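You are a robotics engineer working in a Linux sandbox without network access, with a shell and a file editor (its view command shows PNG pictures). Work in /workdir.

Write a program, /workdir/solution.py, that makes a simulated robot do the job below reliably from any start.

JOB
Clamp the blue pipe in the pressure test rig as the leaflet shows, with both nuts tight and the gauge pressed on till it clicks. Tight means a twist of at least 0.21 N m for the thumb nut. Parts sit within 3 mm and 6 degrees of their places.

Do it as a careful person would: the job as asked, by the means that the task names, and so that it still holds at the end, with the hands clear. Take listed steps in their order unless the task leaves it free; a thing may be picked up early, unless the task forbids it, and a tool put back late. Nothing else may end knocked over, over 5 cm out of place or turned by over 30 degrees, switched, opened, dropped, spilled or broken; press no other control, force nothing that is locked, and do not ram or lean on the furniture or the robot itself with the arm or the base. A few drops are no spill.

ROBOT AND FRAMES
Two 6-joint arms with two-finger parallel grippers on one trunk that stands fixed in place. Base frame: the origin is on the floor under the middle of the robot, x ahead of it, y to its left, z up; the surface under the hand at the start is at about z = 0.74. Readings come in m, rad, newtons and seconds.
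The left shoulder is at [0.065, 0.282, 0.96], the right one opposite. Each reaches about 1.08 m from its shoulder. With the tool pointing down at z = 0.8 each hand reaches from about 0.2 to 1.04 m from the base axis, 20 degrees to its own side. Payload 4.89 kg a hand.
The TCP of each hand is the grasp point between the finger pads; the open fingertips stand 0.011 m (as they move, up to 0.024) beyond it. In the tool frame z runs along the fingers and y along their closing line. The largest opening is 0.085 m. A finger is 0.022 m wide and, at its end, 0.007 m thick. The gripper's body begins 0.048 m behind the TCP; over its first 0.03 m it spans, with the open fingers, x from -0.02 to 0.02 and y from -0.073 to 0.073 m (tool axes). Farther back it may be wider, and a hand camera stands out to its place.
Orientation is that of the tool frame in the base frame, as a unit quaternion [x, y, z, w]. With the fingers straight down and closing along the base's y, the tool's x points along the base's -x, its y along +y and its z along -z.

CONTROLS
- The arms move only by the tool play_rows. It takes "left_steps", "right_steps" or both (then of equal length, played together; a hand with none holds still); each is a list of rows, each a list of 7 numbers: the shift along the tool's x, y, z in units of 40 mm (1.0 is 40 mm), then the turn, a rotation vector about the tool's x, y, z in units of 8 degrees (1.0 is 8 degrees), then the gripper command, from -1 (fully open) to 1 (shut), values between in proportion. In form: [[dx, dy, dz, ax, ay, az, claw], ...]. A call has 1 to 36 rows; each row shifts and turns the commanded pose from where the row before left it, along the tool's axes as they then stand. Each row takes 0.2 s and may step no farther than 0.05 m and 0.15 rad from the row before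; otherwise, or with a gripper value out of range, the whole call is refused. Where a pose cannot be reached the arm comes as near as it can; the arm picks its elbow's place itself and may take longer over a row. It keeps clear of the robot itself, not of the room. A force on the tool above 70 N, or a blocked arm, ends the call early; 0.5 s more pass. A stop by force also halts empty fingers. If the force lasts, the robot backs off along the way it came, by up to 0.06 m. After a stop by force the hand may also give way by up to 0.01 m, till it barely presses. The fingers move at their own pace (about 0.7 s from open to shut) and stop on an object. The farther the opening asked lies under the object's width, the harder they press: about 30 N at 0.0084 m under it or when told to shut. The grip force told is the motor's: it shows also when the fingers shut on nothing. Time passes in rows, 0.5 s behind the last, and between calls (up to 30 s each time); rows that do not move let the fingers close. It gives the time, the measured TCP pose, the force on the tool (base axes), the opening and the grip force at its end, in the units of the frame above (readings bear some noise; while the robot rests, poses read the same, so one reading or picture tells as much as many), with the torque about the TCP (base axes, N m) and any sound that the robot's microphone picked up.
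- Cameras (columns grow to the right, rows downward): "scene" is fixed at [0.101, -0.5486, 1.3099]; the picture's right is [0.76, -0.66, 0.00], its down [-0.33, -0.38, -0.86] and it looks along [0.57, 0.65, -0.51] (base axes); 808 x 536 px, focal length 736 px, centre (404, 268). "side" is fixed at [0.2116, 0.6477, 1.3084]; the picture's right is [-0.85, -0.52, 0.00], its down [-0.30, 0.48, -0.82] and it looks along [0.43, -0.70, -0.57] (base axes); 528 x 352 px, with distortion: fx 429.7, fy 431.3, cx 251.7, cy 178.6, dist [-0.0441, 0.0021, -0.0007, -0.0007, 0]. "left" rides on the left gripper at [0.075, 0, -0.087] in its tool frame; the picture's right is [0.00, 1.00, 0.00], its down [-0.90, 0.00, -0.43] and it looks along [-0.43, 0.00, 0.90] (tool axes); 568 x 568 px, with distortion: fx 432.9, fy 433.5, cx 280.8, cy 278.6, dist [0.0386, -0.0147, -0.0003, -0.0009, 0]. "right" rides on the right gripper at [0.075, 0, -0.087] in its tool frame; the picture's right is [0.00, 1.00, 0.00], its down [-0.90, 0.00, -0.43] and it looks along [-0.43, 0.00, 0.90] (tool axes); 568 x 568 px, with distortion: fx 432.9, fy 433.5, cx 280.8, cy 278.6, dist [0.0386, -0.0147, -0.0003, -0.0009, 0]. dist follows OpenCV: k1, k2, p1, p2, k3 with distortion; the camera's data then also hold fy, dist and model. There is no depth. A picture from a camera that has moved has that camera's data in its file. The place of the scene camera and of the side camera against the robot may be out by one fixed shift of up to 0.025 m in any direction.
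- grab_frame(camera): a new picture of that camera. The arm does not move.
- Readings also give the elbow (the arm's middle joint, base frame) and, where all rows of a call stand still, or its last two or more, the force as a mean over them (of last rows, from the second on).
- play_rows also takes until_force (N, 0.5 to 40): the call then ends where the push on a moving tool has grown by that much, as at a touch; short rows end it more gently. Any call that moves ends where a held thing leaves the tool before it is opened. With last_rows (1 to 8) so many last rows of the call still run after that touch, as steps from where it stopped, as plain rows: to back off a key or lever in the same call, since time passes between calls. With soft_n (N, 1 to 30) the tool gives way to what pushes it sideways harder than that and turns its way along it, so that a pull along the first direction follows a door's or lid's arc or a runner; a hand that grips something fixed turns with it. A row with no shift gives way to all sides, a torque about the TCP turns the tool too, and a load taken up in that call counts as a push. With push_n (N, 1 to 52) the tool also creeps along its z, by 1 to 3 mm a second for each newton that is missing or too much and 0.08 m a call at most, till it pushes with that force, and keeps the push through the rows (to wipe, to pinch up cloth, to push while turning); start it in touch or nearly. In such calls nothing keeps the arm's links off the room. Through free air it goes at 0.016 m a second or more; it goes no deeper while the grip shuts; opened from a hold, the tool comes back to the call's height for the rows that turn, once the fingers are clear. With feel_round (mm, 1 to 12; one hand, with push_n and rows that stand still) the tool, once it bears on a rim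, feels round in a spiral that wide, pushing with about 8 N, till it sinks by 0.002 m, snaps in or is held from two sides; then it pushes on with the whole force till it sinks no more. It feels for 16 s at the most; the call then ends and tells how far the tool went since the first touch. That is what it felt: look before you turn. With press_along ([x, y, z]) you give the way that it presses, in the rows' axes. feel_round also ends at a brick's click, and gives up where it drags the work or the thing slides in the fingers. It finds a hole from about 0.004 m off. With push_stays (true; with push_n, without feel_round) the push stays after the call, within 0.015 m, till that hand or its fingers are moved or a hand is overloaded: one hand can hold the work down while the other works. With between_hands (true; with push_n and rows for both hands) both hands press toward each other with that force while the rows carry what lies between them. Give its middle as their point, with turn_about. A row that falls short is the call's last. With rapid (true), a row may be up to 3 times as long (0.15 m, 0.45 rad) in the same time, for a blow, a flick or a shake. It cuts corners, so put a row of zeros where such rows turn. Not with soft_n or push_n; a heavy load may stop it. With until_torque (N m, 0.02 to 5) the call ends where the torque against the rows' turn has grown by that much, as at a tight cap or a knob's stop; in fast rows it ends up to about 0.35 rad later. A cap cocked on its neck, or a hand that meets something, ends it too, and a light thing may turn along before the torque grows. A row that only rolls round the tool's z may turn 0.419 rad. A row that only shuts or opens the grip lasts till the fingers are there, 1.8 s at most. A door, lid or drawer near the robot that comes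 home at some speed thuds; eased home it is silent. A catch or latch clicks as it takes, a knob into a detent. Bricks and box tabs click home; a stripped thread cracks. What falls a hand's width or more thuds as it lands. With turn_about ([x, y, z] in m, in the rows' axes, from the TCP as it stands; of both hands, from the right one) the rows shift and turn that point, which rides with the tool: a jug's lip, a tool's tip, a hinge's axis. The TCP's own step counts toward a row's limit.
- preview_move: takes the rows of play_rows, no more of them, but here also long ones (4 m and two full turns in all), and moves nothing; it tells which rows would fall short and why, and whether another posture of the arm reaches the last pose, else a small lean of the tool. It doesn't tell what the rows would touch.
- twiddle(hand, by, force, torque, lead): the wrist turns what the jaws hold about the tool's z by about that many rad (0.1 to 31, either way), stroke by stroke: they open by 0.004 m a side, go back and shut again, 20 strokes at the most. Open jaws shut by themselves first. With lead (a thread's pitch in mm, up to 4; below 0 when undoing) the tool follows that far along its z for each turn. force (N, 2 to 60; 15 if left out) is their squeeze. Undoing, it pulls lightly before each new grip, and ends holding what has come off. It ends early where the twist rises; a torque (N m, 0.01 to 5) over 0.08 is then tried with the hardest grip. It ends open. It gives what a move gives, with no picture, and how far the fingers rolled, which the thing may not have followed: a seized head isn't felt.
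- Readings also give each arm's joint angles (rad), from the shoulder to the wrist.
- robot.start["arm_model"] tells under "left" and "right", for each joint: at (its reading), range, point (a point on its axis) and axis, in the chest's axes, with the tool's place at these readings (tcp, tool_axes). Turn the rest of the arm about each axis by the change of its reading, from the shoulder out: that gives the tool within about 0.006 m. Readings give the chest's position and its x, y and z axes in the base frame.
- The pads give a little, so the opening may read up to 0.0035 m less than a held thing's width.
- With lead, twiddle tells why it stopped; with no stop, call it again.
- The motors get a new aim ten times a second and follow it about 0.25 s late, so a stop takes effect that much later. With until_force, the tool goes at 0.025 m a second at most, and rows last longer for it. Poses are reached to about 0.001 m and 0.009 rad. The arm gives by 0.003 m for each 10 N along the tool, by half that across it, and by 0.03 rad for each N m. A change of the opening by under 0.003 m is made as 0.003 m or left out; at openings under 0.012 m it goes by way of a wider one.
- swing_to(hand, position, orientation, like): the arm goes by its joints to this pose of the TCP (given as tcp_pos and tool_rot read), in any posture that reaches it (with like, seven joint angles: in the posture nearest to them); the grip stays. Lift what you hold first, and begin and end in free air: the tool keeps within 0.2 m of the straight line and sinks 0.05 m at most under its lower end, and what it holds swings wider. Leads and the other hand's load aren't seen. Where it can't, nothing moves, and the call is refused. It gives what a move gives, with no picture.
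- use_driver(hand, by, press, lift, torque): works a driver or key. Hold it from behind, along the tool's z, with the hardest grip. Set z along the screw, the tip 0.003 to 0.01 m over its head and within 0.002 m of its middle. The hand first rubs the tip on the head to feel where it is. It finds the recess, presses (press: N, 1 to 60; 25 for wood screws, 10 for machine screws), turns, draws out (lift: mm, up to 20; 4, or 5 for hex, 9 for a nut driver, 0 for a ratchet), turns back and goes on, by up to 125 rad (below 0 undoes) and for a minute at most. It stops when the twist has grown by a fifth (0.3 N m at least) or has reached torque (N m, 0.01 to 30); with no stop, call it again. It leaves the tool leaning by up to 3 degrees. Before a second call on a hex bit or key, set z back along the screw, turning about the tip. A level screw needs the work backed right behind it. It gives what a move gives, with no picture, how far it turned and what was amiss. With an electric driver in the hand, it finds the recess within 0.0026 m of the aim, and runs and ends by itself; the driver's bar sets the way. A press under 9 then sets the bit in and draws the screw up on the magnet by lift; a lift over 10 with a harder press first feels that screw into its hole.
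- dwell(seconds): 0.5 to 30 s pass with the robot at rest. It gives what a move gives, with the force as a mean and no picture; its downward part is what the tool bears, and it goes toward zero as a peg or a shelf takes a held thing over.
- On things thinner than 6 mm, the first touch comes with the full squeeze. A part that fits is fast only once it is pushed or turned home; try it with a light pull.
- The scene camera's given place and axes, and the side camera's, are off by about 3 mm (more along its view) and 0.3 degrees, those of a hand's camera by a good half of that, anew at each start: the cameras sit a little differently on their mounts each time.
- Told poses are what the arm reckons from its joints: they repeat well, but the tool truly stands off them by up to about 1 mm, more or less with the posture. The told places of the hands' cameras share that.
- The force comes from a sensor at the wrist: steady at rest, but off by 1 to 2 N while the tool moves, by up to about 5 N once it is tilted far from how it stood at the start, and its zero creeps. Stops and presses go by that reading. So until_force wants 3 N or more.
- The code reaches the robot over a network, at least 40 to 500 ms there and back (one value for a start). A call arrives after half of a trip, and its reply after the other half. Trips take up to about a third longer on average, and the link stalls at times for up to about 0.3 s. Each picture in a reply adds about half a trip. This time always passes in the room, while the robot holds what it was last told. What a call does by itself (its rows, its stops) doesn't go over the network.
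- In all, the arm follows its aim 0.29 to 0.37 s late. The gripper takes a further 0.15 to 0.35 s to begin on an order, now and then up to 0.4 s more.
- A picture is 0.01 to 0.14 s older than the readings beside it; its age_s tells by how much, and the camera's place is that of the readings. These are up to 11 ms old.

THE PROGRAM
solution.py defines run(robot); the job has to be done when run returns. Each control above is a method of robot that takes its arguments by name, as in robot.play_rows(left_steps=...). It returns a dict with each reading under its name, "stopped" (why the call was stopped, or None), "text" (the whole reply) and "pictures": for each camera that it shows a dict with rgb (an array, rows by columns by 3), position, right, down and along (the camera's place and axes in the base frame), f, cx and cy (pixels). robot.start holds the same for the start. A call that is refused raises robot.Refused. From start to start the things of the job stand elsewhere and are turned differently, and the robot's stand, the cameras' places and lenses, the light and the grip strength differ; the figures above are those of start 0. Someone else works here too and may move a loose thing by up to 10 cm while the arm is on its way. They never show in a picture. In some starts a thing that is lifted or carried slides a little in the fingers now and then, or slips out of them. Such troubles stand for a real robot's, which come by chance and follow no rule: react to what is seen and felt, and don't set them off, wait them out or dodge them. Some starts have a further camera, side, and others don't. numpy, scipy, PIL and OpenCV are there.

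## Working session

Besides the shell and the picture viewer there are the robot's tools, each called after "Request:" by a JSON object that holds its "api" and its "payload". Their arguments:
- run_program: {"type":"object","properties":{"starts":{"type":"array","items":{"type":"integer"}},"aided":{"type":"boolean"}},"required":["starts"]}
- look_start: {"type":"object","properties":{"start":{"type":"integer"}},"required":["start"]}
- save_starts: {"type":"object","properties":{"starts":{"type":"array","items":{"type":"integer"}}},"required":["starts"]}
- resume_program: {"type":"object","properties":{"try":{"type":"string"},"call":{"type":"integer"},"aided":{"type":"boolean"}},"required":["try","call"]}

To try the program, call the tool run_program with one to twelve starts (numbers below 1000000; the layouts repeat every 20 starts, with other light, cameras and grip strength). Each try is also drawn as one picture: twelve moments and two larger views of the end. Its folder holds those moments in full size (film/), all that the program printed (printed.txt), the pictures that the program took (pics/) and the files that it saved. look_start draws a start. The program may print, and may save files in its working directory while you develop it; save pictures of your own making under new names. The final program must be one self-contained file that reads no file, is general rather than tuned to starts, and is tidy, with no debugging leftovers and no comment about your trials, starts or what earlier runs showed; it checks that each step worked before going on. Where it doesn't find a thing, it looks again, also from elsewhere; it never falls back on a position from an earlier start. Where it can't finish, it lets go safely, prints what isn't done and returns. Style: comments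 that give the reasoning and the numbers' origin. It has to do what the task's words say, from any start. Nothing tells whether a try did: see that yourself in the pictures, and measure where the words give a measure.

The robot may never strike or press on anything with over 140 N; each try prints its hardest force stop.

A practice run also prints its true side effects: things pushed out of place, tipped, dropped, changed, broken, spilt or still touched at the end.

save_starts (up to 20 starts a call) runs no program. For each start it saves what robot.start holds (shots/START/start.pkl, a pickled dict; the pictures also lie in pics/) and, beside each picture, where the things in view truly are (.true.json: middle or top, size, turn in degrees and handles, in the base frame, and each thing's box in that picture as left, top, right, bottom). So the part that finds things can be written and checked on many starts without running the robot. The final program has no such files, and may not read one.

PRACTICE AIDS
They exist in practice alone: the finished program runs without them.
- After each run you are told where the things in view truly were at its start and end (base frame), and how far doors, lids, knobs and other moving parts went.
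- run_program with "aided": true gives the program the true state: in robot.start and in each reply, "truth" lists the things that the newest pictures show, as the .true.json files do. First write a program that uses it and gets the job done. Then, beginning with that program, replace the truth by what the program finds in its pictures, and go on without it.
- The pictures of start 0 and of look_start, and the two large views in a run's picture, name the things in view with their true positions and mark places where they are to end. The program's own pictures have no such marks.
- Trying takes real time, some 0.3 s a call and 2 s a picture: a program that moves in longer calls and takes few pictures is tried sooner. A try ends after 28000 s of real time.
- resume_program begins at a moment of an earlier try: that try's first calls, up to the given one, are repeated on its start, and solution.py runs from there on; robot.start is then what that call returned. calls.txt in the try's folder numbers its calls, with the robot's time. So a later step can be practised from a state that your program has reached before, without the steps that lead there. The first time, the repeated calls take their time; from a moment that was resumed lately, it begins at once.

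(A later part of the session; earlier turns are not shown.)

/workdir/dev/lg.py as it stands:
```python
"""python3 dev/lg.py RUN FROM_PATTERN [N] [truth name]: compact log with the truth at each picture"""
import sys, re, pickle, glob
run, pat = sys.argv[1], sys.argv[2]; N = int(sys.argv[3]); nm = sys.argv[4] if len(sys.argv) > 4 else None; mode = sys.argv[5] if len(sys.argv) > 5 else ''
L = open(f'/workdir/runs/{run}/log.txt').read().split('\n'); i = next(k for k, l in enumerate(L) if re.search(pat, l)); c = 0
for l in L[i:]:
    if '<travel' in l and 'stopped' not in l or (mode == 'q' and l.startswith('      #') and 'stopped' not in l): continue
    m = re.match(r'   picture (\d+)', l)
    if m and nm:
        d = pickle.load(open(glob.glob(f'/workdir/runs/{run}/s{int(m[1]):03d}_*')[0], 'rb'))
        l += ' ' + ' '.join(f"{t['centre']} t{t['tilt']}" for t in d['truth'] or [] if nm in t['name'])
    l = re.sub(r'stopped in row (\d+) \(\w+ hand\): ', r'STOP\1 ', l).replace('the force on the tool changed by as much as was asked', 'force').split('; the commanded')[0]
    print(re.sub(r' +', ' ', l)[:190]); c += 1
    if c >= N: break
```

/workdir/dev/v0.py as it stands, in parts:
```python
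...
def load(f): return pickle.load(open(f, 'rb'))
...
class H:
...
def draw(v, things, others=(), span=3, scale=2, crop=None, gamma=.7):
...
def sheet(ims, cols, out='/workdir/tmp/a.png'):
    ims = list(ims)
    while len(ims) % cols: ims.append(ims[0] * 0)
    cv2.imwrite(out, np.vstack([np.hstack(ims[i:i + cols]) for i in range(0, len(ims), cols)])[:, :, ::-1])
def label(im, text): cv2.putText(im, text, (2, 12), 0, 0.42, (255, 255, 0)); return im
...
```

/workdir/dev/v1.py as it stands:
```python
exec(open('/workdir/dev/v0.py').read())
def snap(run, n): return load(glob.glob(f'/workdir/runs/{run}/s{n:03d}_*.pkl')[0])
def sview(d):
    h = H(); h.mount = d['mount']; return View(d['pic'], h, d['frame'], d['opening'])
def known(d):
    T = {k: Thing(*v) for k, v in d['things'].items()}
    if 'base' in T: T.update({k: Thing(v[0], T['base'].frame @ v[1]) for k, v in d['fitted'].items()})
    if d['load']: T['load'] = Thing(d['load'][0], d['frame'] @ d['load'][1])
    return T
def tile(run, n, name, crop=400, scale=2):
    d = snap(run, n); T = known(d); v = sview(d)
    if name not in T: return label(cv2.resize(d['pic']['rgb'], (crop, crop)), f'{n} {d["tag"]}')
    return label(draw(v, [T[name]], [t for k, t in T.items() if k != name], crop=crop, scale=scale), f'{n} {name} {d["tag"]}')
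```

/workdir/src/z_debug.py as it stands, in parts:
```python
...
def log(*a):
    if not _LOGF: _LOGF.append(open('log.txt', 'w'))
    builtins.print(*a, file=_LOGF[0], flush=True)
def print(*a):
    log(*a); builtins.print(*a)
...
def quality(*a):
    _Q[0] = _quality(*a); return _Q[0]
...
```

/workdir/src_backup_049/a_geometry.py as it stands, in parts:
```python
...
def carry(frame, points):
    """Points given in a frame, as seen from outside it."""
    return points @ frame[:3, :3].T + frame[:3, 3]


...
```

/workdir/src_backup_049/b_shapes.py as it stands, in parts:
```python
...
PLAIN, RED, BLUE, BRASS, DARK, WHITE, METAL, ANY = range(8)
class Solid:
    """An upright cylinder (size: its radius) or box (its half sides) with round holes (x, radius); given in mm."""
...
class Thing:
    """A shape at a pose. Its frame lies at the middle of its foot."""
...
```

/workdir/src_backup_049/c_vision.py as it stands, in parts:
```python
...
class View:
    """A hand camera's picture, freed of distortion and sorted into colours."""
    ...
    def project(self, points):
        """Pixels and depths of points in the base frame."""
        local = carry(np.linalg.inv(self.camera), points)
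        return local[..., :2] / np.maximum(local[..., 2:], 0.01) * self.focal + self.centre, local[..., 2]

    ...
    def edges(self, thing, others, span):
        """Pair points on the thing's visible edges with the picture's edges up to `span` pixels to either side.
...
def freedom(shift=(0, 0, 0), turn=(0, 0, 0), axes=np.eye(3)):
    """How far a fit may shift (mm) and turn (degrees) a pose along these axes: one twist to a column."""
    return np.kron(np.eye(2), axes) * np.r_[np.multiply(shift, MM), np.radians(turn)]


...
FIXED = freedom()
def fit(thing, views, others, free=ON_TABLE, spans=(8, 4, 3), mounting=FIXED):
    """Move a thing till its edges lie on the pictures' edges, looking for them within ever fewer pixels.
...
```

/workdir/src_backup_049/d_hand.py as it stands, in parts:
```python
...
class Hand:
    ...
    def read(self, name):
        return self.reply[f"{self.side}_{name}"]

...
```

```bash
cd /workdir && python3 dev/lg.py 050_start96 'PLAN ring' 60 ring | cut -c1-200
```

```text
PLAN ring right direct fit thing tilt 0 hand [0.5609 0.1387 0.7684] yaw 30 tilt 0.0 pitch -0 opening 0.022 room 0.057 bonus 0.016
 #27 50.2 r grip<pick<handle [0.5704 0.1188 0.9806] yaw 117 tilt 0.1 F [0.4, -0.1, 0.0] Tz 0.0 w 0.022 0.2
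 picture 13 check-pick [0.571, 0.12, 0.745] t0
 CONFIRM ring True q 0.72 [0.5718 0.1193 0.74 ] yaw 37 tilt 0.0 [-0.1 -0.6 0. ]
 #31 56.7 r move<go<pick [0.5585 0.1373 0.7881] yaw 37 tilt 0.2 F [0.0, 0.2, -0.2] Tz 0.0 w 0.022 0.0
 #32 58.5 r move<pick<handle [0.5587 0.1365 0.7686] yaw 37 tilt 0.1 F [-0.1, 0.2, 0.3] Tz 0.01 w 0.022 0.1
 picture 14 check-pick [0.571, 0.12, 0.745] t0
 CONFIRM ring True q 0.73 [0.5726 0.1196 0.74 ] yaw 43 tilt 0.0 [0.8 0.3 0. ]
 #34 60.4 r grip<pick<handle [0.5588 0.1364 0.7686] yaw 37 tilt 0.2 F [-0.1, 0.6, 0.5] Tz 0.01 w 0.0088 39.8
 #35 61.4 r move<go<pick [0.5585 0.1362 0.7883] yaw 37 tilt 0.1 F [0.1, 0.3, -0.6] Tz 0.0 w 0.0088 40.4
 picture 15 check_load-put_on [0.645, -0.024, 0.951] t0
 HELD ring q 0.84 was 0.41 [-1. -0.7 1.6] 0.0
 SLID ring [-1. -0.7 1.6] 0.0
 SIGHT ring q 0.91 [-0.7 0. 0. ] [ 0.6386 -0.0526 0.758 ] yaw 74 tilt 0.0
 #39 67.9 r move<go<put_on [ 0.6162 -0.0475 0.9719] yaw 79 tilt 0.3 F [0.8, 0.7, 0.1] Tz -0.02 w 0.0088 39.5
 #40 74.4 r move<go<put_on [ 0.6166 -0.0471 0.8351] yaw 79 tilt 0.3 F [0.5, 0.0, 0.5] Tz 0.02 w 0.0088 40.0
 picture 16 check_load-put_on [0.638, -0.051, 0.812] t0
 HELD ring q 0.84 was 0.75 [-0.7 -0.1 1.3] -0.0
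 #42 76.0 r move<go<settle [ 0.6163 -0.0475 0.8211] yaw 79 tilt 0.3 F [0.3, 0.3, 0.0] Tz 0.0 w 0.0088 40.2
 #43 77.0 r move<go<settle [ 0.6167 -0.0487 0.8207] yaw 79 tilt 0.3 F [0.4, 1.0, 0.0] Tz 0.01 w 0.0088 40.1
 #44 78.1 r move<go<settle [ 0.6166 -0.0485 0.8174] yaw 79 tilt 0.3 F [0.2, 0.2, 0.1] Tz 0.0 w 0.0088 40.1
 #45 79.6 r force<lower<put_on [ 0.6166 -0.0485 0.8174] yaw 79 tilt 0.3 F [0.1, 0.5, 0.0] Tz 0.0 w 0.0088 39.6
 #46 81.7 r move<lower<put_on [ 0.6167 -0.0486 0.8117] yaw 79 tilt 0.3 F [0.1, 0.3, 1.1] Tz 0.01 w 0.0088 39.6 STOP7 force
 #47 83.2 r force<lower<put_on [ 0.6166 -0.0486 0.8118] yaw 79 tilt 0.3 F [0.1, 0.2, 0.6] Tz 0.01 w 0.0088 40.1
 #48 84.3 r move<lower<put_on [ 0.6166 -0.0486 0.8118] yaw 79 tilt 0.3 F [0.2, -0.2, 0.6] Tz 0.01 w 0.0088 40.2
 #49 85.7 r move<lower<put_on [ 0.6166 -0.0486 0.8117] yaw 79 tilt 0.3 F [0.4, 0.2, 1.1] Tz 0.01 w 0.0088 39.9 STOP3 force
 LOWER ring left 2.7
 picture 17 check_load-put_on [0.638, -0.052, 0.788] t0
 HELD ring q 0.82 was 0.82 [ 0.2 0. -0.2] -0.0
 #51 96.3 r move<put_on<handle [ 0.6164 -0.0503 0.8119] yaw 76 tilt 1.0 F [-0.3, 0.9, 0.4] Tz 0.03 w 0.0088 39.5 the right tool went since the first touch: [-0.0001, -0.0018, 0.0003] STOP4 i
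 #52 97.8 r force<lower<put_on [ 0.6164 -0.0502 0.8118] yaw 76 tilt 1.0 F [0.3, 1.3, 0.1] Tz 0.03 w 0.0088 39.6
 #53 99.2 r move<lower<put_on [ 0.6165 -0.0501 0.8117] yaw 76 tilt 1.0 F [0.8, 0.7, 0.3] Tz 0.02 w 0.0088 39.9 STOP4 force
 #54 100.7 r force<lower<put_on [ 0.6165 -0.0501 0.8117] yaw 76 tilt 1.0 F [0.2, 0.4, -0.2] Tz 0.01 w 0.0088 39.7
 #55 101.8 r move<lower<put_on [ 0.6165 -0.0501 0.8117] yaw 76 tilt 1.0 F [0.3, 0.6, 0.1] Tz 0.02 w 0.0088 40.1
 #56 103.2 r move<lower<put_on [ 0.6165 -0.0501 0.8117] yaw 76 tilt 1.0 F [0.6, 0.9, 0.6] Tz 0.02 w 0.0088 39.8 STOP3 force
 LOWER ring left 2.7
 picture 18 check_load-put_on [0.644, -0.022, 0.949] t0
 HELD ring q 0.84 was 0.83 [ 0. -0.1 0.1] 0.0
 SIGHT ring q 0.89 [-0.1 0.3 0. ] [ 0.6385 -0.0523 0.758 ] yaw 74 tilt 0.0
 #60 108.6 r move<go<put_on [ 0.617 -0.0478 0.9722] yaw 79 tilt 0.2 F [0.3, 0.4, 0.0] Tz -0.01 w 0.0088 39.7
 #61 115.1 r move<go<put_on [ 0.6166 -0.0476 0.835 ] yaw 79 tilt 0.2 F [0.0, 0.7, 0.3] Tz 0.03 w 0.0088 39.2
 picture 19 check_load-put_on [0.638, -0.051, 0.812] t0
 HELD ring q 0.87 was 0.75 [-0.9 -0.2 1.7] 0.0
 #63 116.6 r move<go<settle [ 0.6167 -0.0475 0.8214] yaw 79 tilt 0.1 F [0.5, 0.2, 0.3] Tz 0.02 w 0.0088 40.4
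 #64 117.7 r move<go<settle [ 0.6168 -0.0482 0.8198] yaw 79 tilt 0.1 F [0.3, 0.0, 0.4] Tz -0.01 w 0.0088 39.6
 #65 118.9 r move<go<settle [ 0.6168 -0.0481 0.8187] yaw 79 tilt 0.2 F [0.2, 0.1, 0.6] Tz 0.02 w 0.0088 39.9
 #66 120.3 r force<lower<put_on [ 0.6168 -0.0482 0.8187] yaw 79 tilt 0.2 F [0.2, -0.1, 0.8] Tz 0.01 w 0.0088 39.8
 #67 122.5 r move<lower<put_on [ 0.6169 -0.0481 0.8116] yaw 79 tilt 0.2 F [0.2, 0.0, 1.5] Tz 0.01 w 0.0088 40.0 STOP7 force
 #68 124.1 r force<lower<put_on [ 0.6169 -0.0481 0.8116] yaw 79 tilt 0.2 F [0.2, -0.1, 0.5] Tz 0.0 w 0.0088 39.7
 #69 125.1 r move<lower<put_on [ 0.6169 -0.0481 0.8116] yaw 79 tilt 0.2 F [0.2, 0.0, 0.7] Tz 0.0 w 0.0088 39.7
 #70 126.5 r move<lower<put_on [ 0.6169 -0.0481 0.8116] yaw 79 tilt 0.2 F [0.2, 0.1, 1.0] Tz 0.01 w 0.0088 39.7 STOP3 force
 LOWER ring left 2.6
 picture 20 check_load-put_on [0.638, -0.052, 0.788] t0
 HELD ring q 0.81 was 0.81 [ 0.1 -0. 0.1] 0.0
 #72 137.0 r move<put_on<handle [ 0.6162 -0.0503 0.8116] yaw 76 tilt 0.9 F [0.1, 1.0, 0.8] Tz 0.0 w 0.0088 39.6 the right tool went since the first touch: [-0.0005, -0.0022, 0.0003] STOP4 it
 #73 138.5 r force<lower<put_on [ 0.6162 -0.0502 0.8115] yaw 76 tilt 0.9 F [0.1, 1.1, 0.3] Tz 0.01 w 0.0088 39.7
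 #74 139.9 r move<lower<put_on [ 0.6163 -0.0501 0.8114] yaw 76 tilt 0.9 F [0.4, 0.8, 0.8] Tz 0.01 w 0.0088 39.7 STOP4 force
 #75 141.4 r force<lower<put_on [ 0.6163 -0.0501 0.8115] yaw 76 tilt 0.9 F [0.4, 0.4, 0.3] Tz -0.01 w 0.0088 40.0
 #76 142.5 r move<lower<put_on [ 0.6163 -0.0501 0.8115] yaw 76 tilt 0.9 F [0.1, 0.4, 0.3] Tz -0.01 w 0.0088 39.6
 #77 143.9 r move<lower<put_on [ 0.6163 -0.0501 0.8114] yaw 76 tilt 0.9 F [0.3, 0.7, 0.5] Tz 0.01 w 0.0088 40.4 STOP4 force
```

```bash
cd /workdir && cat dev/v0.py; grep -h "LOWER ring" runs/04[6-9]_*/log.txt runs/050_*/log.txt | awk '{print $4}' | sort -n | uniq -c | tr '\n' ';'; sed -n 1,40p src/e_grips.py
```

```text
import sys, pickle, glob, time, numpy as np, cv2
np.set_printoptions(precision=2, suppress=True, linewidth=200)
for f in ['a_geometry', 'b_shapes', 'c_vision']:
    exec(compile(open(f'/workdir/src/{f}.py').read(), f, 'exec'))
NAMES = {'pipe test base': 'base', 'seal ring': 'ring', 'water pipe': 'pipe', 'end plug': 'plug', 'clamp bar': 'bar', 'thumb nut': 'nut',
         'pressure gauge': 'gauge', 'gauge holder': 'holder', 'leaflet': 'leaflet', 'pellet jar': 'jar', 'retain box': 'box'}
def load(f): return pickle.load(open(f, 'rb'))
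def truths(d):
    return [(NAMES[t['name']], pose(t['centre'][:2] + [t['foot_top_z'][0]], np.radians(t['yaw'])), t) for t in d['truth'] if t['name'] in NAMES]
NOMINAL = np.eye(4); NOMINAL[:3, :3] = np.c_[(0, 1, 0), (.9026, 0, .4305), (.4305, 0, -.9026)]; NOMINAL[:3, 3] = (-.075, 0, .087)
NOMINAL[:3, :3] = Rotation.from_matrix(NOMINAL[:3, :3]).as_matrix()
class H:
    def __init__(s): s.mount = NOMINAL.copy()
def told(p):
    C = np.eye(4); C[:3, :3] = Rotation.from_matrix(np.c_[p['right'], p['down'], p['along']]).as_matrix(); C[:3, 3] = p['position']; return C
def view(d, hand, use_told=False):
    frame = told(d['pic']) @ np.linalg.inv(NOMINAL) if use_told else d['frame']
    return View(d['pic'], hand, frame, d['last'][d['side'] + '_grip_width'])
def files(s, pat='*', run='015'): return sorted(glob.glob(f'/workdir/runs/{run}_start{s}/s[0-9]*_{pat}.pkl'))
def draw(v, things, others=(), span=3, scale=2, crop=None, gamma=.7):
    im = (255 * np.clip(v.rgb / 1.5, 0, 1) ** gamma).astype('uint8')
    im = cv2.resize(im, None, fx=scale, fy=scale, interpolation=cv2.INTER_CUBIC); P = []
    for t in things:
        local, n, found, sure = v.edges(t, [o for o in list(others) + list(things) if o is not t], span)
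        px = v.project(carry(t.frame, local))[0]; P.append(px)
        for a, b, s in zip(px, found, sure):
            ok = s > .3 and np.linalg.norm(a - b) < 1.5
            cv2.circle(im, tuple(np.round(((a + .5) * scale - .5) * 16).astype(int)), 16, (0, 255, 0) if ok else (255, 0, 255), -1, cv2.LINE_AA, 4)
    if crop:
        c = v.project(carry(things[0].frame, np.array([0, 0, things[0].solids[-1].high / 2])))[0] * scale
        im = cv2.getRectSubPix(im, (crop, crop), tuple(map(float, c)))
    return im
def sheet(ims, cols, out='/workdir/tmp/a.png'):
    ims = list(ims)
    while len(ims) % cols: ims.append(ims[0] * 0)
    cv2.imwrite(out, np.vstack([np.hstack(ims[i:i + cols]) for i in range(0, len(ims), cols)])[:, :, ::-1])
def label(im, text): cv2.putText(im, text, (2, 12), 0, 0.42, (255, 255, 0)); return im
def calibrated(s, run='015'):
    """Hands with mounts fitted on the pads and the rig; the rig's pose by hand."""
    hands, bases = {}, {}
    rigs = [load(f) for f in files(s, 'rig', run)]
    for side in ('left', 'right'):
        h = hands[side] = H()
        for d in [d for d in map(load, files(s, 'survey', run)[:6]) if d['side'] == side][:1]:
            v = view(d, h); v.fingers = [Solid(ANY, 24, 60, (20, 30), (0, sg * 60)) for sg in (-1, 1)]
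            fit(Thing('pads', v.frame), [v], [], FIXED, (24, 12, 6, 3, 3), freedom((2, 2, 2)))
        ds = [d for d in rigs if d['side'] == side][:3]
        if ds:
            things = [Thing(k_, F) for k_, F, t in truths(ds[0]) if k_ in SHAPES]
            base = [t for t in things if t.kind == 'base'][0]; others = [t for t in things if t is not base]
            h.before = h.mount.copy(); h.views = [view(d, h) for d in ds]; h.others = others; h.true = base
            bases[side] = fit(base, h.views, others, spans=(8, 4, 3, 3), mounting=freedom((.05, .05, .05), (.2, .2, .2)))
    return hands, bases
      1 -3.0;      1 -2.5;      1 -1.3;      2 -0.9;      1 -0.8;      1 -0.7;      1 -0.6;      2 -0.5;      2 -0.4;      2 -0.3;      1 -0.2;      1 -0.1;      1 -0.0;      1 0.0;      1 0.3;      1 0.6;      1 0.8;      1 1.7;      1 2.3;      2 2.4;      7 2.5;      6 2.6;     10 2.7;      8 2.8;      1 2.9;      1 3.0;

# How each part is handled, in mm; the numbers follow from the shapes and from the fingertips' reach.
#   grip: the TCP over the foot in an upright grip; width: what is then held; opening: what the fingers come down with
#   waist, girth: height and width at which a fallen part is taken
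#   entry, released, seated: the foot over the table as the part meets the rig, as it is let go and as it sits
#   push: the force (N) at which lowering ends, well over the sensor's 2 N of error and far under what moves the rig
# The ring is let go on the spigot's top, where the inner finger has to stop, and slides the rest of the way.
Part = namedtuple("Part", "grip width opening waist girth entry released seated push")
PARTS = {
    "ring": Part(28.4, 8.5, 22, 5, 54, 46, 42, 18, 6),
    "pipe": Part(100, 48.5, 75, 80, 49, 46, 28, 28, 12),
    "plug": Part(53.5, 9.6, 40, 19, 54, 138, 124, 124, 10),
    "bar": Part(26, 36, 60, 6, 36, 180, 148, 148, 8),
    "nut": Part(28.5, 27.5, 55, 10, 27.5, 180, 167, 167, 5),
    "gauge": Part(49, 49.5, 75, 39, 49.5, 176, 162, 162, 8),
}
RING_WALL = np.array([0, 21.8, 5]) * MM  # where the TCP stands as a flat finger inside and one outside pinch the ring
# Camera down, the camera would meet the table beyond 42 degrees; camera up, the wrist beyond 55.
PITCHES = np.radians([0, -15, 15, -30, 30, -36, 42, -42, 48, 55])
TURNS = np.radians(np.arange(0, 360, 15))
# Pitches in which to set a part down, best first: upright, lying, and upside down, which just gets it into the open.
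RESTS = ((0,), (np.pi / 2, -np.pi / 2), (np.pi,))

# `hold` is the hand's pose in the thing's frame, once the pads have swung the thing by `skew`.
# The widths (m) are to come with, to ask for and to expect; `bonus` (m) is what the grip is worth in room.
Grip = namedtuple("Grip", "thing hold opening asked width bonus skew", defaults=[np.eye(4)])


def upright_grips(thing):
    """Grips along the part's own axis, in which it can go straight on to the rig. The ring is pinched by its wall."""
    part = PARTS[thing.kind]
    hold = pose((0, RING_WALL[1] * (thing.kind == "ring"), part.grip * MM))
    if tilt_of(thing.frame) < np.radians(40):
        for turn in (0, np.pi) if thing.kind == "bar" else TURNS:
            for opening, bonus in [(part.opening, 16), (part.width + 12, 10)]:
                yield Grip(thing.at(thing.frame @ pose(yaw=turn)), hold, opening * MM, 0, part.width * MM, bonus * MM)


def slanted_grips(thing):
```

```bash
cd /workdir && cat > tmp/pads.py <<'E'
exec(open('/workdir/dev/v1.py').read())
ims=[]
for run,n in [('050_start96',7),('050_start86',3),('050_start94',7),('050_start96',3)]:
    d=snap(run,n); h=H(); v=View(d['pic'],h,d['frame'],d['opening'])
    v.fingers=[Solid(ANY, 24, 60, (20, 30), (0, y)) for y in (-60, 60)]
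    t=Thing('pads',v.frame)
    fit(t,[v],[],FIXED,(24,12,6,3,3),freedom((2,2,2)))
    print(run,n,d['opening'],h.mount[:3,3]*1000,quality.__name__)
    im=draw(v,[t],scale=2)
    ims.append(label(im[560:1136].copy(),f'{run} {n}'))
sheet(ims,1)
E
python3 tmp/pads.py
```

```text
050_start96 7 0.0853 [-75.43   0.72  85.54] quality
050_start86 3 0.0852 [-74.97   0.24  85.98] quality
050_start94 7 0.0851 [-74.21  -0.42  87.48] quality
050_start96 3 0.0853 [-76.51   0.37  89.93] quality
```

View /workdir/tmp/a.png

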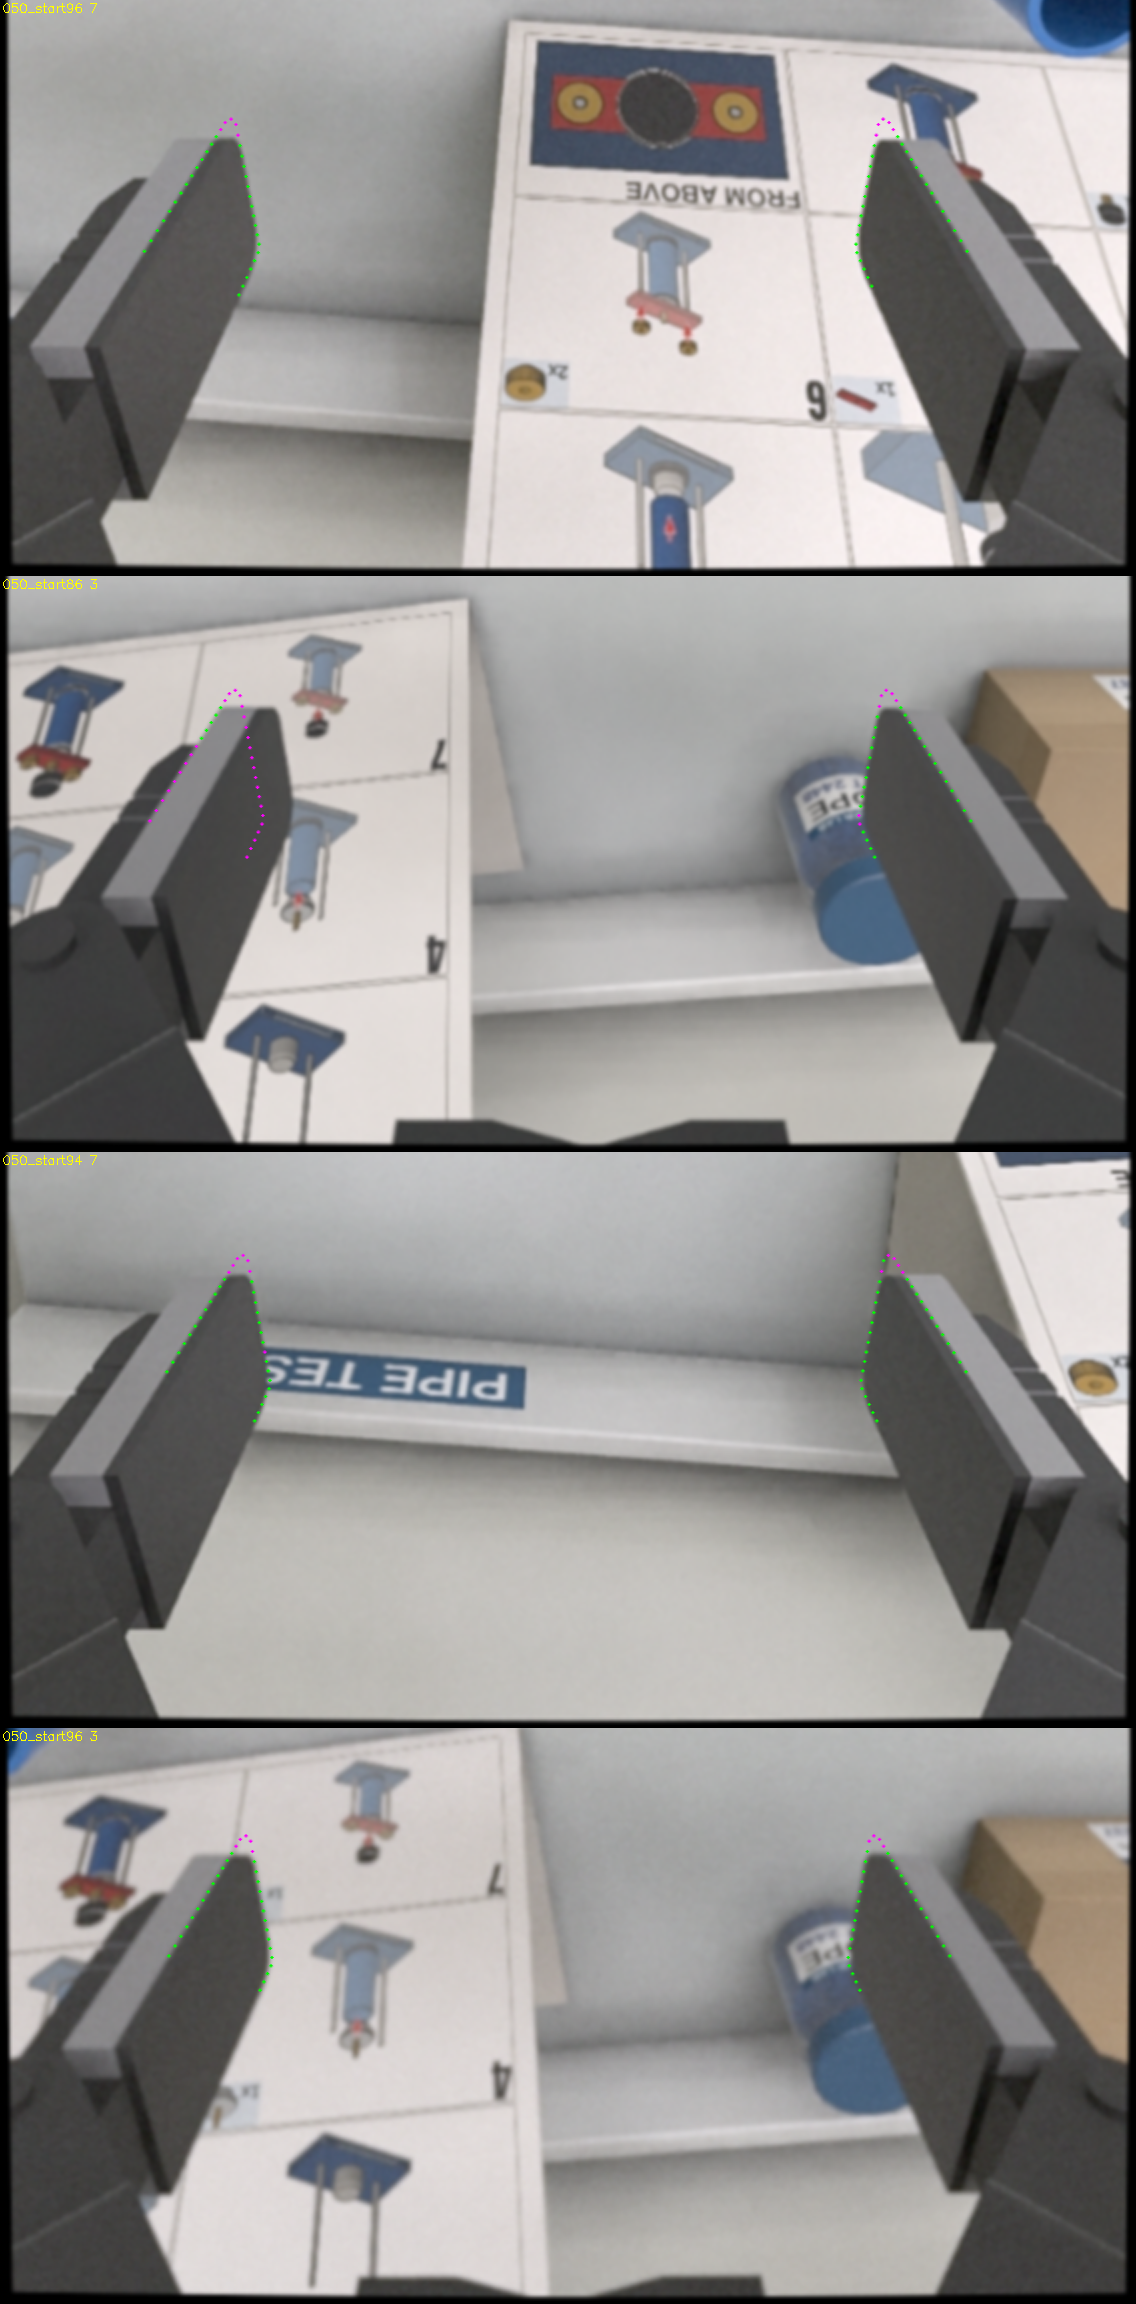

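```bash
cd /workdir && cat > tmp/pads2.py <<'E'
exec(open('/workdir/dev/v1.py').read())
import re
for run in sorted(glob.glob('/workdir/runs/050_*')):
    res={'left':[],'right':[]}
    for f in sorted(glob.glob(run+'/s0[0-3]*_*.pkl')):
        d=load(f)
        if d['opening']<0.084 or len(res[d['side']])>=9: continue
        h=H(); v=View(d['pic'],h,d['frame'],d['opening'])
        v.fingers=[Solid(ANY, 24, 60, (20, 30), (0, y)) for y in (-60, 60)]
        t=Thing('pads',v.frame)
        fit(t,[v],[],FIXED,(24,12,6,3,3),freedom((2,2,2)))
        local,n,found,sure=v.edges(t,[],3); px=v.project(carry(t.frame,local))[0]
        q=np.mean((sure>.3)&(np.linalg.norm(found-px,axis=1)<1))
        res[d['side']].append(np.r_[h.mount[:3,3]*1000,q,d['pic']['f']])
    held=[np.array([float(x) for x in m.split()]) for m in re.findall(r'HELD \w+ q \S+ was \S+ \[(.*?)\]',open(run+'/log.txt').read())]
    print(run[-12:], 'held median',np.median(held,axis=0))
    for s,r in res.items():
        r=np.array(r); print('  ',s,'f',r[0,4].round(1)); print('     x',r[:,0].round(1),'\n     y',r[:,1].round(1),'\n     z',r[:,2].round(1),'\n     q',r[:,3].round(2))
E
python3 tmp/pads2.py
```

```text
/050_start22 held median [-0.15  0.    0.65]
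   left f 432.9
     x [-75.1 -75.1 -75.1 -75.  -75.  -75.1 -75.  -75.  -75. ] 
     y [0.4 0.4 0.4 0.4 0.4 0.4 0.4 0.3 0.4] 
     z [88.4 88.5 88.4 88.4 88.4 88.4 88.4 88.4 88.3] 
     q [0.73 0.69 0.7  0.7  0.63 0.73 0.73 0.73 0.73]
   right f 432.9
     x [-72.5 -72.5 -72.5 -72.5 -72.5 -72.5 -72.5 -72.5 -72.5] 
     y [-0.  0.  0.  0.  0.  0.  0.  0.  0.] 
     z [87.7 87.7 87.8 87.8 87.7 87.8 87.6 87.7 87.5] 
     q [0.75 0.74 0.74 0.72 0.75 0.74 0.59 0.75 0.72]
/050_start58 held median [-0.25  0.    0.2 ]
   left f 432.9
     x [-77.6 -77.6 -77.6 -77.6 -77.6 -77.6 -77.6 -77.6 -77.6] 
     y [-0.6 -0.6 -0.6 -0.6 -0.6 -0.6 -0.6 -0.6 -0.6] 
     z [88.1 88.1 88.1 88.1 88.1 88.1 88.  88.  88. ] 
     q [0.72 0.73 0.73 0.73 0.73 0.73 0.73 0.73 0.75]
   right f 432.9
     x [-74.8 -74.8 -74.7 -74.7 -74.7 -74.8 -74.7 -74.8 -74.8] 
     y [-0.7 -0.7 -0.7 -0.7 -0.7 -0.7 -0.7 -0.7 -0.7] 
     z [86.4 86.4 86.4 86.4 86.4 86.4 86.4 86.4 86.4] 
     q [0.74 0.76 0.71 0.71 0.76 0.74 0.74 0.73 0.76]
/050_start59 held median [-0.4  0.   0.4]
   left f 432.9
     x [-73.2 -73.2 -73.2 -73.2 -73.2 -73.2 -73.2 -73.2 -73.2] 
     y [-2.2 -2.2 -2.2 -2.2 -2.2 -2.2 -2.2 -2.2 -2.2] 
     z [85.1 85.  85.2 85.1 85.  85.1 85.  85.  85. ] 
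     q [0.74 0.71 0.66 0.66 0.73 0.74 0.71 0.67 0.74]
   right f 432.9
     x [-74.8 -74.7 -74.7 -74.7 -74.7 -74.8 -74.7 -74.8 -74.7] 
     y [-0.5 -0.5 -0.5 -0.5 -0.5 -0.5 -0.5 -0.5 -0.5] 
     z [86.3 86.2 86.3 86.3 86.2 86.3 86.2 86.3 86.2] 
     q [0.76 0.74 0.76 0.77 0.74 0.71 0.74 0.74 0.76]
/050_start86 held median [ 0.3  0.  -0.4]
   left f 432.9
     x [-75.  -75.  -75.  -75.  -75.  -78.5 -75.  -75.  -75. ] 
     y [ 0.2  0.2  0.2  0.2  0.2 -2.2  0.2  0.2  0.2] 
     z [86.  86.  86.1 86.  86.1 91.7 86.  86.  86. ] 
     q [0.41 0.44 0.43 0.46 0.4  0.74 0.43 0.44 0.41]
   right f 432.9
     x [-73.9 -73.9 -73.9 -73.9 -73.9 -73.9 -73.8 -73.8 -73.8] 
     y [0.  0.  0.  0.  0.  0.  0.  0.1 0. ] 
     z [86.8 86.8 86.7 86.7 86.8 86.7 86.7 86.6 86.6] 
     q [0.68 0.74 0.71 0.72 0.72 0.71 0.69 0.74 0.71]
/050_start93 held median [-0.4   0.05  0.8 ]
   left f 432.9
     x [-74.2 -74.2 -74.3 -74.2 -74.2 -74.2 -74.2 -74.2 -74.2] 
     y [0.1 0.1 0.1 0.1 0.  0.1 0.1 0.1 0.1] 
     z [88.5 88.5 88.7 88.6 88.5 88.5 88.5 88.5 88.5] 
     q [0.76 0.73 0.73 0.76 0.76 0.76 0.76 0.76 0.75]
   right f 432.9
     x [-76.6 -76.6 -76.6 -76.6 -76.6 -76.6 -76.6 -76.6 -76.6] 
     y [1.5 1.5 1.5 1.5 1.5 1.5 1.5 1.5 1.5] 
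     z [89.3 89.3 89.4 89.5 89.3 89.4 89.1 89.4 89.3] 
     q [0.79 0.77 0.76 0.74 0.79 0.79 0.62 0.79 0.79]
/050_start94 held median [-0.2  0.   0.4]
   left f 432.9
     x [-74.7 -74.7 -74.7 -74.7 -74.7 -74.7 -74.7 -74.7 -74.7] 
     y [-0.1 -0.1 -0.1 -0.1 -0.1 -0.1 -0.1 -0.1 -0.1] 
     z [87.1 87.2 87.1 87.1 87.1 87.2 87.1 87.2 87.1] 
     q [0.77 0.63 0.76 0.76 0.71 0.7  0.76 0.73 0.77]
   right f 432.9
     x [-74.2 -74.2 -74.2 -74.2 -74.2 -74.2 -74.2 -74.2 -74.2] 
     y [-0.4 -0.4 -0.4 -0.4 -0.4 -0.4 -0.4 -0.4 -0.4] 
     z [87.5 87.5 87.5 87.5 87.4 87.5 87.4 87.5 87.5] 
     q [0.71 0.69 0.71 0.71 0.57 0.69 0.71 0.68 0.69]
/050_start96 held median [0.   0.   0.25]
   left f 432.9
     x [-76.5 -76.5 -76.5 -76.5] 
     y [0.3 0.3 0.4 0.4] 
     z [89.9 90.  89.9 89.9] 
     q [0.77 0.77 0.8  0.79]
   right f 432.9
     x [-75.4 -75.4 -75.4 -75.4 -75.4 -75.4 -75.4 -75.4 -75.4] 
     y [0.7 0.7 0.7 0.7 0.7 0.7 0.7 0.7 0.7] 
     z [85.5 85.6 85.6 85.5 85.6 85.6 85.5 85.6 85.5] 
     q [0.63 0.75 0.72 0.72 0.72 0.65 0.76 0.72 0.73]
/050_start97 held median [0.  0.  0.1]
   left f 432.9
     x [-74.4 -74.4 -74.4 -74.4 -74.4 -74.4 -74.4 -74.4 -74.4] 
     y [0.5 0.5 0.5 0.5 0.5 0.5 0.5 0.5 0.5] 
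     z [86.7 86.6 86.5 86.4 86.6 86.5 86.5 86.6 86.6] 
     q [0.74 0.79 0.76 0.7  0.74 0.76 0.79 0.77 0.77]
   right f 432.9
     x [-75.7 -75.7 -75.7 -75.7 -75.7 -75.7 -75.7 -75.7 -75.7] 
     y [0.7 0.7 0.7 0.7 0.7 0.7 0.7 0.7 0.7] 
     z [85.1 85.2 85.2 85.2 85.2 85.2 85.1 85.2 85.2] 
     q [0.66 0.72 0.7  0.7  0.65 0.73 0.73 0.73 0.72]
/050_start98 held median [-0.3  0.   0.5]
   left f 432.9
     x [-74.4 -74.4 -74.4 -74.4 -74.4 -74.4 -74.4 -74.6 -74.5] 
     y [0.3 0.3 0.3 0.3 0.3 0.3 0.3 0.3 0.3] 
     z [86.3 86.2 86.2 86.3 86.2 86.3 86.2 86.6 86.6] 
     q [0.76 0.76 0.8  0.76 0.77 0.76 0.77 0.74 0.76]
   right f 432.9
     x [-75.6 -75.6 -75.6 -75.6 -75.6 -75.6 -75.6 -75.6 -75.6] 
     y [-1.7 -1.7 -1.7 -1.7 -1.7 -1.6 -1.7 -1.7 -1.7] 
     z [87.4 87.4 87.4 87.5 87.4 87.5 87.4 87.3 87.4] 
     q [0.74 0.77 0.77 0.76 0.74 0.71 0.74 0.71 0.73]
/050_start99 held median [-0.4  0.   0.4]
   left f 432.9
     x [-75.6 -75.6 -75.6 -75.6 -75.6 -75.7 -75.6 -75.6 -75.6] 
     y [0.4 0.3 0.4 0.4 0.3 0.3 0.3 0.3 0.3] 
     z [86.9 86.9 86.9 86.9 86.9 86.9 86.9 86.9 86.9] 
     q [0.76 0.76 0.7  0.71 0.74 0.76 0.7  0.73 0.74]
   right f 432.9
     x [-73.8 -73.8 -73.8 -73.8 -73.8 -73.8 -73.8 -73.8 -73.8] 
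     y [-0.4 -0.4 -0.4 -0.4 -0.4 -0.4 -0.4 -0.4 -0.4] 
     z [87.6 87.6 87.7 87.6 87.6 87.6 87.5 87.6 87.5] 
     q [0.72 0.71 0.75 0.75 0.72 0.71 0.72 0.72 0.75]
```

```bash
cd /workdir && grep -n "PLAN\|HELD\|LOWER\|CAL\|Trying" runs/050_start96/log.txt | cut -c1-120 | tail -60; python3 dev/lg.py 050_start96 'PLAN pipe' 40 pipe | cut -c1-170
```

```text
628:  HELD ring q 0.81 was 0.80 [ 0.3  0.1 -0.1] 0.0
635:  LOWER ring left 2.7
639:  HELD ring q 0.83 was 0.80 [-0.1 -0.1  0.4] 0.0
644:  HELD ring q 0.76 was 0.76 [ 0.2  0.1 -0.1] 0.0
653:  LOWER ring left 2.7
655:  HELD ring q 0.81 was 0.80 [ 0.4  0.1 -0.4] 0.0
662:  LOWER ring left 3.0
668:  HELD ring q 0.84 was 0.80 [-0.  -0.1  0.4] 0.0
674:Trying again: the ring doesn't go on.
689:PLAN ring right direct fit thing tilt 0 hand [0.4593 0.2261 0.7684] yaw 74 tilt 0.0 pitch -0 opening 0.022 room 0.12
704:  HELD ring q 0.87 was 0.20 [ 0.8 -0.4  1.6] 0.0
710:  HELD ring q 0.76 was 0.79 [ 0.4  0.1 -0.6] 0.0
719:  LOWER ring left 2.6
721:  HELD ring q 0.82 was 0.82 [ 0.3  0.1 -0.5] 0.0
728:  LOWER ring left 2.3
732:  HELD ring q 0.83 was 0.81 [-0.  -0.1  0.4] -0.0
737:  HELD ring q 0.77 was 0.78 [ 0.5  0.1 -0.7] -0.0
746:  LOWER ring left 2.5
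748:  HELD ring q 0.84 was 0.83 [ 0.3  0.1 -0.2] -0.0
755:  LOWER ring left 2.6
759:  HELD ring q 0.81 was 0.72 [-0.1 -0.1  0.9] -0.0
764:  HELD ring q 0.76 was 0.78 [ 0.8  0.1 -0.9] 0.0
773:  LOWER ring left 2.5
775:  HELD ring q 0.83 was 0.81 [ 0.7  0.  -0.7] 0.0
782:  LOWER ring left 2.5
788:  HELD ring q 0.84 was 0.80 [ 0.  -0.1  0.4] 0.0
794:Trying again: the ring doesn't go on.
809:PLAN ring right direct fit thing tilt 0 hand [0.4582 0.2224 0.7684] yaw 81 tilt 0.0 pitch -0 opening 0.022 room 0.12
824:  HELD ring q 0.86 was 0.66 [-0.4 -0.2  1.4] 0.0
829:  HELD ring q 0.77 was 0.73 [-0.1 -0.1  1. ] 0.0
838:  LOWER ring left 1.7
856:PLAN pipe right direct fit thing tilt 0 hand [ 0.7623 -0.0126  0.84  ] yaw 14 tilt 0.0 pitch -0 opening 0.075 room 0
871:  HELD pipe q 0.90 was 0.76 [-0.6  0.1  2.1] 0.0
877:  HELD pipe q 0.90 was 0.90 [-0.  0.  0.] 0.0
886:  LOWER pipe left 1.8
903:  CAL left base True q 0.81 [ 0.15  0.01 -0.  ] [ 0.6388 -0.0521  0.74  ]
910:PLAN plug left direct fit thing tilt 0 hand [0.6736 0.1087 0.7935] yaw -20 tilt 0.0 pitch -0 opening 0.040 room 0.04
925:  HELD plug q 0.84 was 0.82 [-0.1  0.   1.4] 0.0
930:  HELD plug q 0.73 was 0.72 [-0.3  0.   1.3] -0.0
936:  LOWER plug left 0.1
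953:PLAN bar right direct fit thing tilt 0 hand [ 0.7385 -0.2344  0.766 ] yaw 83 tilt 0.0 pitch -0 opening 0.060 room 0.
968:  HELD bar q 0.88 was 0.80 [-0.3  0.   1.7] 0.0
972:  HELD bar q 0.89 was 0.81 [-0.3  0.   1.7] 0.0
981:  LOWER bar left 11.6
983:  HELD bar q 0.93 was 0.78 [-0.2  0.1  1.6] 0.0
987:  LOWER bar left -0.5
1003:PLAN nut 1 right direct fit thing tilt 0 hand [ 0.4103 -0.1199  0.7685] yaw 27 tilt 0.0 pitch -0 opening 0.055 room
1018:  HELD nut q 0.62 was 0.44 [-1.7 -0.   1.7] 0.0
1022:  HELD nut q 0.88 was 0.56 [-2.1  0.   2.1] 0.0
1035:  LOWER nut left 2.6
1051:PLAN nut 2 right direct fit thing tilt 0 hand [0.5158 0.0202 0.7685] yaw 26 tilt 0.0 pitch -0 opening 0.055 room 0.
1066:  HELD nut q 0.71 was 0.41 [-2.1 -0.   2.2] 0.0
1071:  HELD nut q 0.76 was 0.73 [-0.1  0.   0.2] 0.0
1080:  LOWER nut left 13.9
1082:  HELD nut q 0.59 was 0.59 [ 0.2  0.1 -0.2] 0.0
1089:  LOWER nut left 2.7
1192:PLAN gauge right direct fit thing tilt 0 hand [ 0.6018 -0.3495  0.789 ] yaw -12 tilt 0.0 pitch -0 opening 0.075 roo
1207:  HELD gauge q 0.54 was 0.50 [-0.5 -0.   1.4] 0.0
1211:  HELD gauge q 0.49 was 0.46 [-0.5 -0.   1.4] 0.0
1217:  LOWER gauge left -0.7
PLAN pipe right direct fit thing tilt 0 hand [ 0.7623 -0.0126 0.84 ] yaw 14 tilt 0.0 pitch -0 opening 0.075 room 0.017 bonus 0.016
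 #650 1266.7 r grip<pick<handle [ 0.7646 -0.0128 0.9798] yaw 101 tilt 0.1 F [0.1, -0.2, 0.1] Tz 0.02 w 0.0752 0.1
 picture 127 check-pick [0.638, -0.052, 0.83] t0 [0.762, -0.013, 0.795] t0
 CONFIRM pipe True q 0.91 [ 0.7633 -0.0134 0.74 ] yaw 18 tilt 0.0 [ 1. -0.9 0. ]
 #654 1272.6 r move<go<pick [ 0.7634 -0.0135 0.8881] yaw 18 tilt 0.2 F [0.3, -0.2, 0.7] Tz 0.01 w 0.0752 0.2
 #655 1275.5 r move<pick<handle [ 0.7638 -0.0135 0.8399] yaw 18 tilt 0.1 F [-0.1, 0.0, 0.6] Tz 0.01 w 0.0752 0.1
 picture 128 check-pick [0.638, -0.052, 0.83] t0 [0.762, -0.013, 0.795] t0
 CONFIRM pipe True q 0.78 [ 0.7633 -0.0137 0.74 ] yaw 17 tilt 0.0 [ 0.1 -0.3 0. ]
 #657 1278.3 r grip<pick<handle [ 0.7638 -0.0136 0.8403] yaw 18 tilt 0.1 F [0.0, 0.1, 0.7] Tz 0.01 w 0.0492 39.5
 #658 1279.4 r move<go<pick [ 0.7634 -0.0134 0.86 ] yaw 18 tilt 0.1 F [0.2, -0.1, -0.1] Tz -0.02 w 0.0492 39.0
 picture 129 check_load-put_on [0.638, -0.052, 0.83] t0 [0.664, -0.037, 1.0] t0
 HELD pipe q 0.90 was 0.76 [-0.6 0.1 2.1] 0.0
 SLID pipe [-0.6 0.1 2.1] 0.0
 SIGHT pipe q 0.90 [0. 0.3 0. ] [ 0.6383 -0.0522 0.768 ] yaw 74 tilt 0.0
 #662 1285.6 r move<go<put_on [ 0.6398 -0.0517 1.0433] yaw 29 tilt 0.3 F [0.3, -0.1, -0.4] Tz -0.01 w 0.0492 39.4
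 #663 1292.2 r move<go<put_on [ 0.6398 -0.0516 0.9061] yaw 29 tilt 0.3 F [0.3, -0.2, -0.4] Tz 0.0 w 0.0492 39.3
 picture 130 check_load-put_on [0.638, -0.052, 0.83] t0 [0.638, -0.051, 0.861] t0
 HELD pipe q 0.90 was 0.90 [-0. 0. 0.] 0.0
 #665 1293.7 r move<go<settle [ 0.6397 -0.0516 0.8931] yaw 29 tilt 0.3 F [0.3, -0.3, 0.4] Tz 0.01 w 0.0492 39.6
 #666 1294.8 r move<go<settle [ 0.6397 -0.0515 0.891 ] yaw 29 tilt 0.3 F [0.2, -0.3, 0.4] Tz 0.01 w 0.0492 39.5
 #667 1295.9 r move<go<settle [ 0.6398 -0.0513 0.8894] yaw 29 tilt 0.3 F [0.2, -0.2, 0.5] Tz 0.0 w 0.0492 39.9
 #668 1297.4 r force<lower<put_on [ 0.6397 -0.0513 0.8893] yaw 29 tilt 0.3 F [0.4, 0.0, 0.3] Tz 0.0 w 0.0492 39.6
 #669 1301.4 r move<lower<put_on [ 0.6402 -0.0517 0.868 ] yaw 29 tilt 0.3 F [0.1, -0.6, 2.0] Tz 0.01 w 0.0492 39.0 STOP15 force
 #670 1302.9 r force<lower<put_on [ 0.6402 -0.0517 0.868 ] yaw 29 tilt 0.3 F [0.1, -0.1, 0.7] Tz 0.01 w 0.0492 39.8
 #671 1304.0 r move<lower<put_on [ 0.6402 -0.0517 0.868 ] yaw 29 tilt 0.3 F [0.2, -0.3, 0.8] Tz 0.02 w 0.0492 39.4
 #672 1305.7 r move<lower<put_on [ 0.6402 -0.0516 0.868 ] yaw 29 tilt 0.3 F [0.2, -0.4, 2.1] Tz 0.02 w 0.0492 39.5 STOP4 force
 LOWER pipe left 1.8
 #673 1307.2 r grip<release<put_on [ 0.6402 -0.0516 0.868 ] yaw 29 tilt 0.3 F [0.3, 0.0, 0.6] Tz 0.02 w 0.0624 0.0
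 #676 1311.5 r grip<look_down<locate [ 0.6386 -0.0524 0.98 ] yaw 21 tilt 0.4 F [0.1, 0.1, 0.3] Tz 0.01 w 0.0853 0.1
 picture 131 look_down-locate [0.638, -0.052, 0.83] t0 [0.638, -0.052, 0.823] t0
 CONFIRM pipe True q 0.75 [ 0.6391 -0.0522 0.768 ] yaw 26 tilt 0.0 [ 0.8 -0.1 0. ]
 picture 132 look_down-locate [0.638, -0.052, 0.83] t0 [0.638, -0.052, 0.823] t0
 CONFIRM pipe True q 0.68 [ 0.6389 -0.0519 0.768 ] yaw 25 tilt 0.0 [-0.2 0.3 0. ]
 picture 133 look_down-calibrate [0.638, -0.052, 0.83] t0 [0.638, -0.052, 0.823] t0
 picture 134 look_down-calibrate [0.638, -0.052, 0.83] t0 [0.638, -0.052, 0.823] t0
 picture 135 look_down-calibrate [0.638, -0.052, 0.83] t0 [0.638, -0.052, 0.823] t0
 CAL left base True q 0.81 [ 0.15 0.01 -0. ] [ 0.6388 -0.0521 0.74 ]
 picture 136 look_down-locate [0.638, -0.052, 0.83] t0 [0.638, -0.052, 0.823] t0
 CONFIRM plug True q 0.51 [0.6727 0.1076 0.74 ] yaw 129 tilt 0.0 [0.8 1.2 0. ]
 picture 137 look_down-locate [0.638, -0.052, 0.83] t0 [0.638, -0.052, 0.823] t0
```

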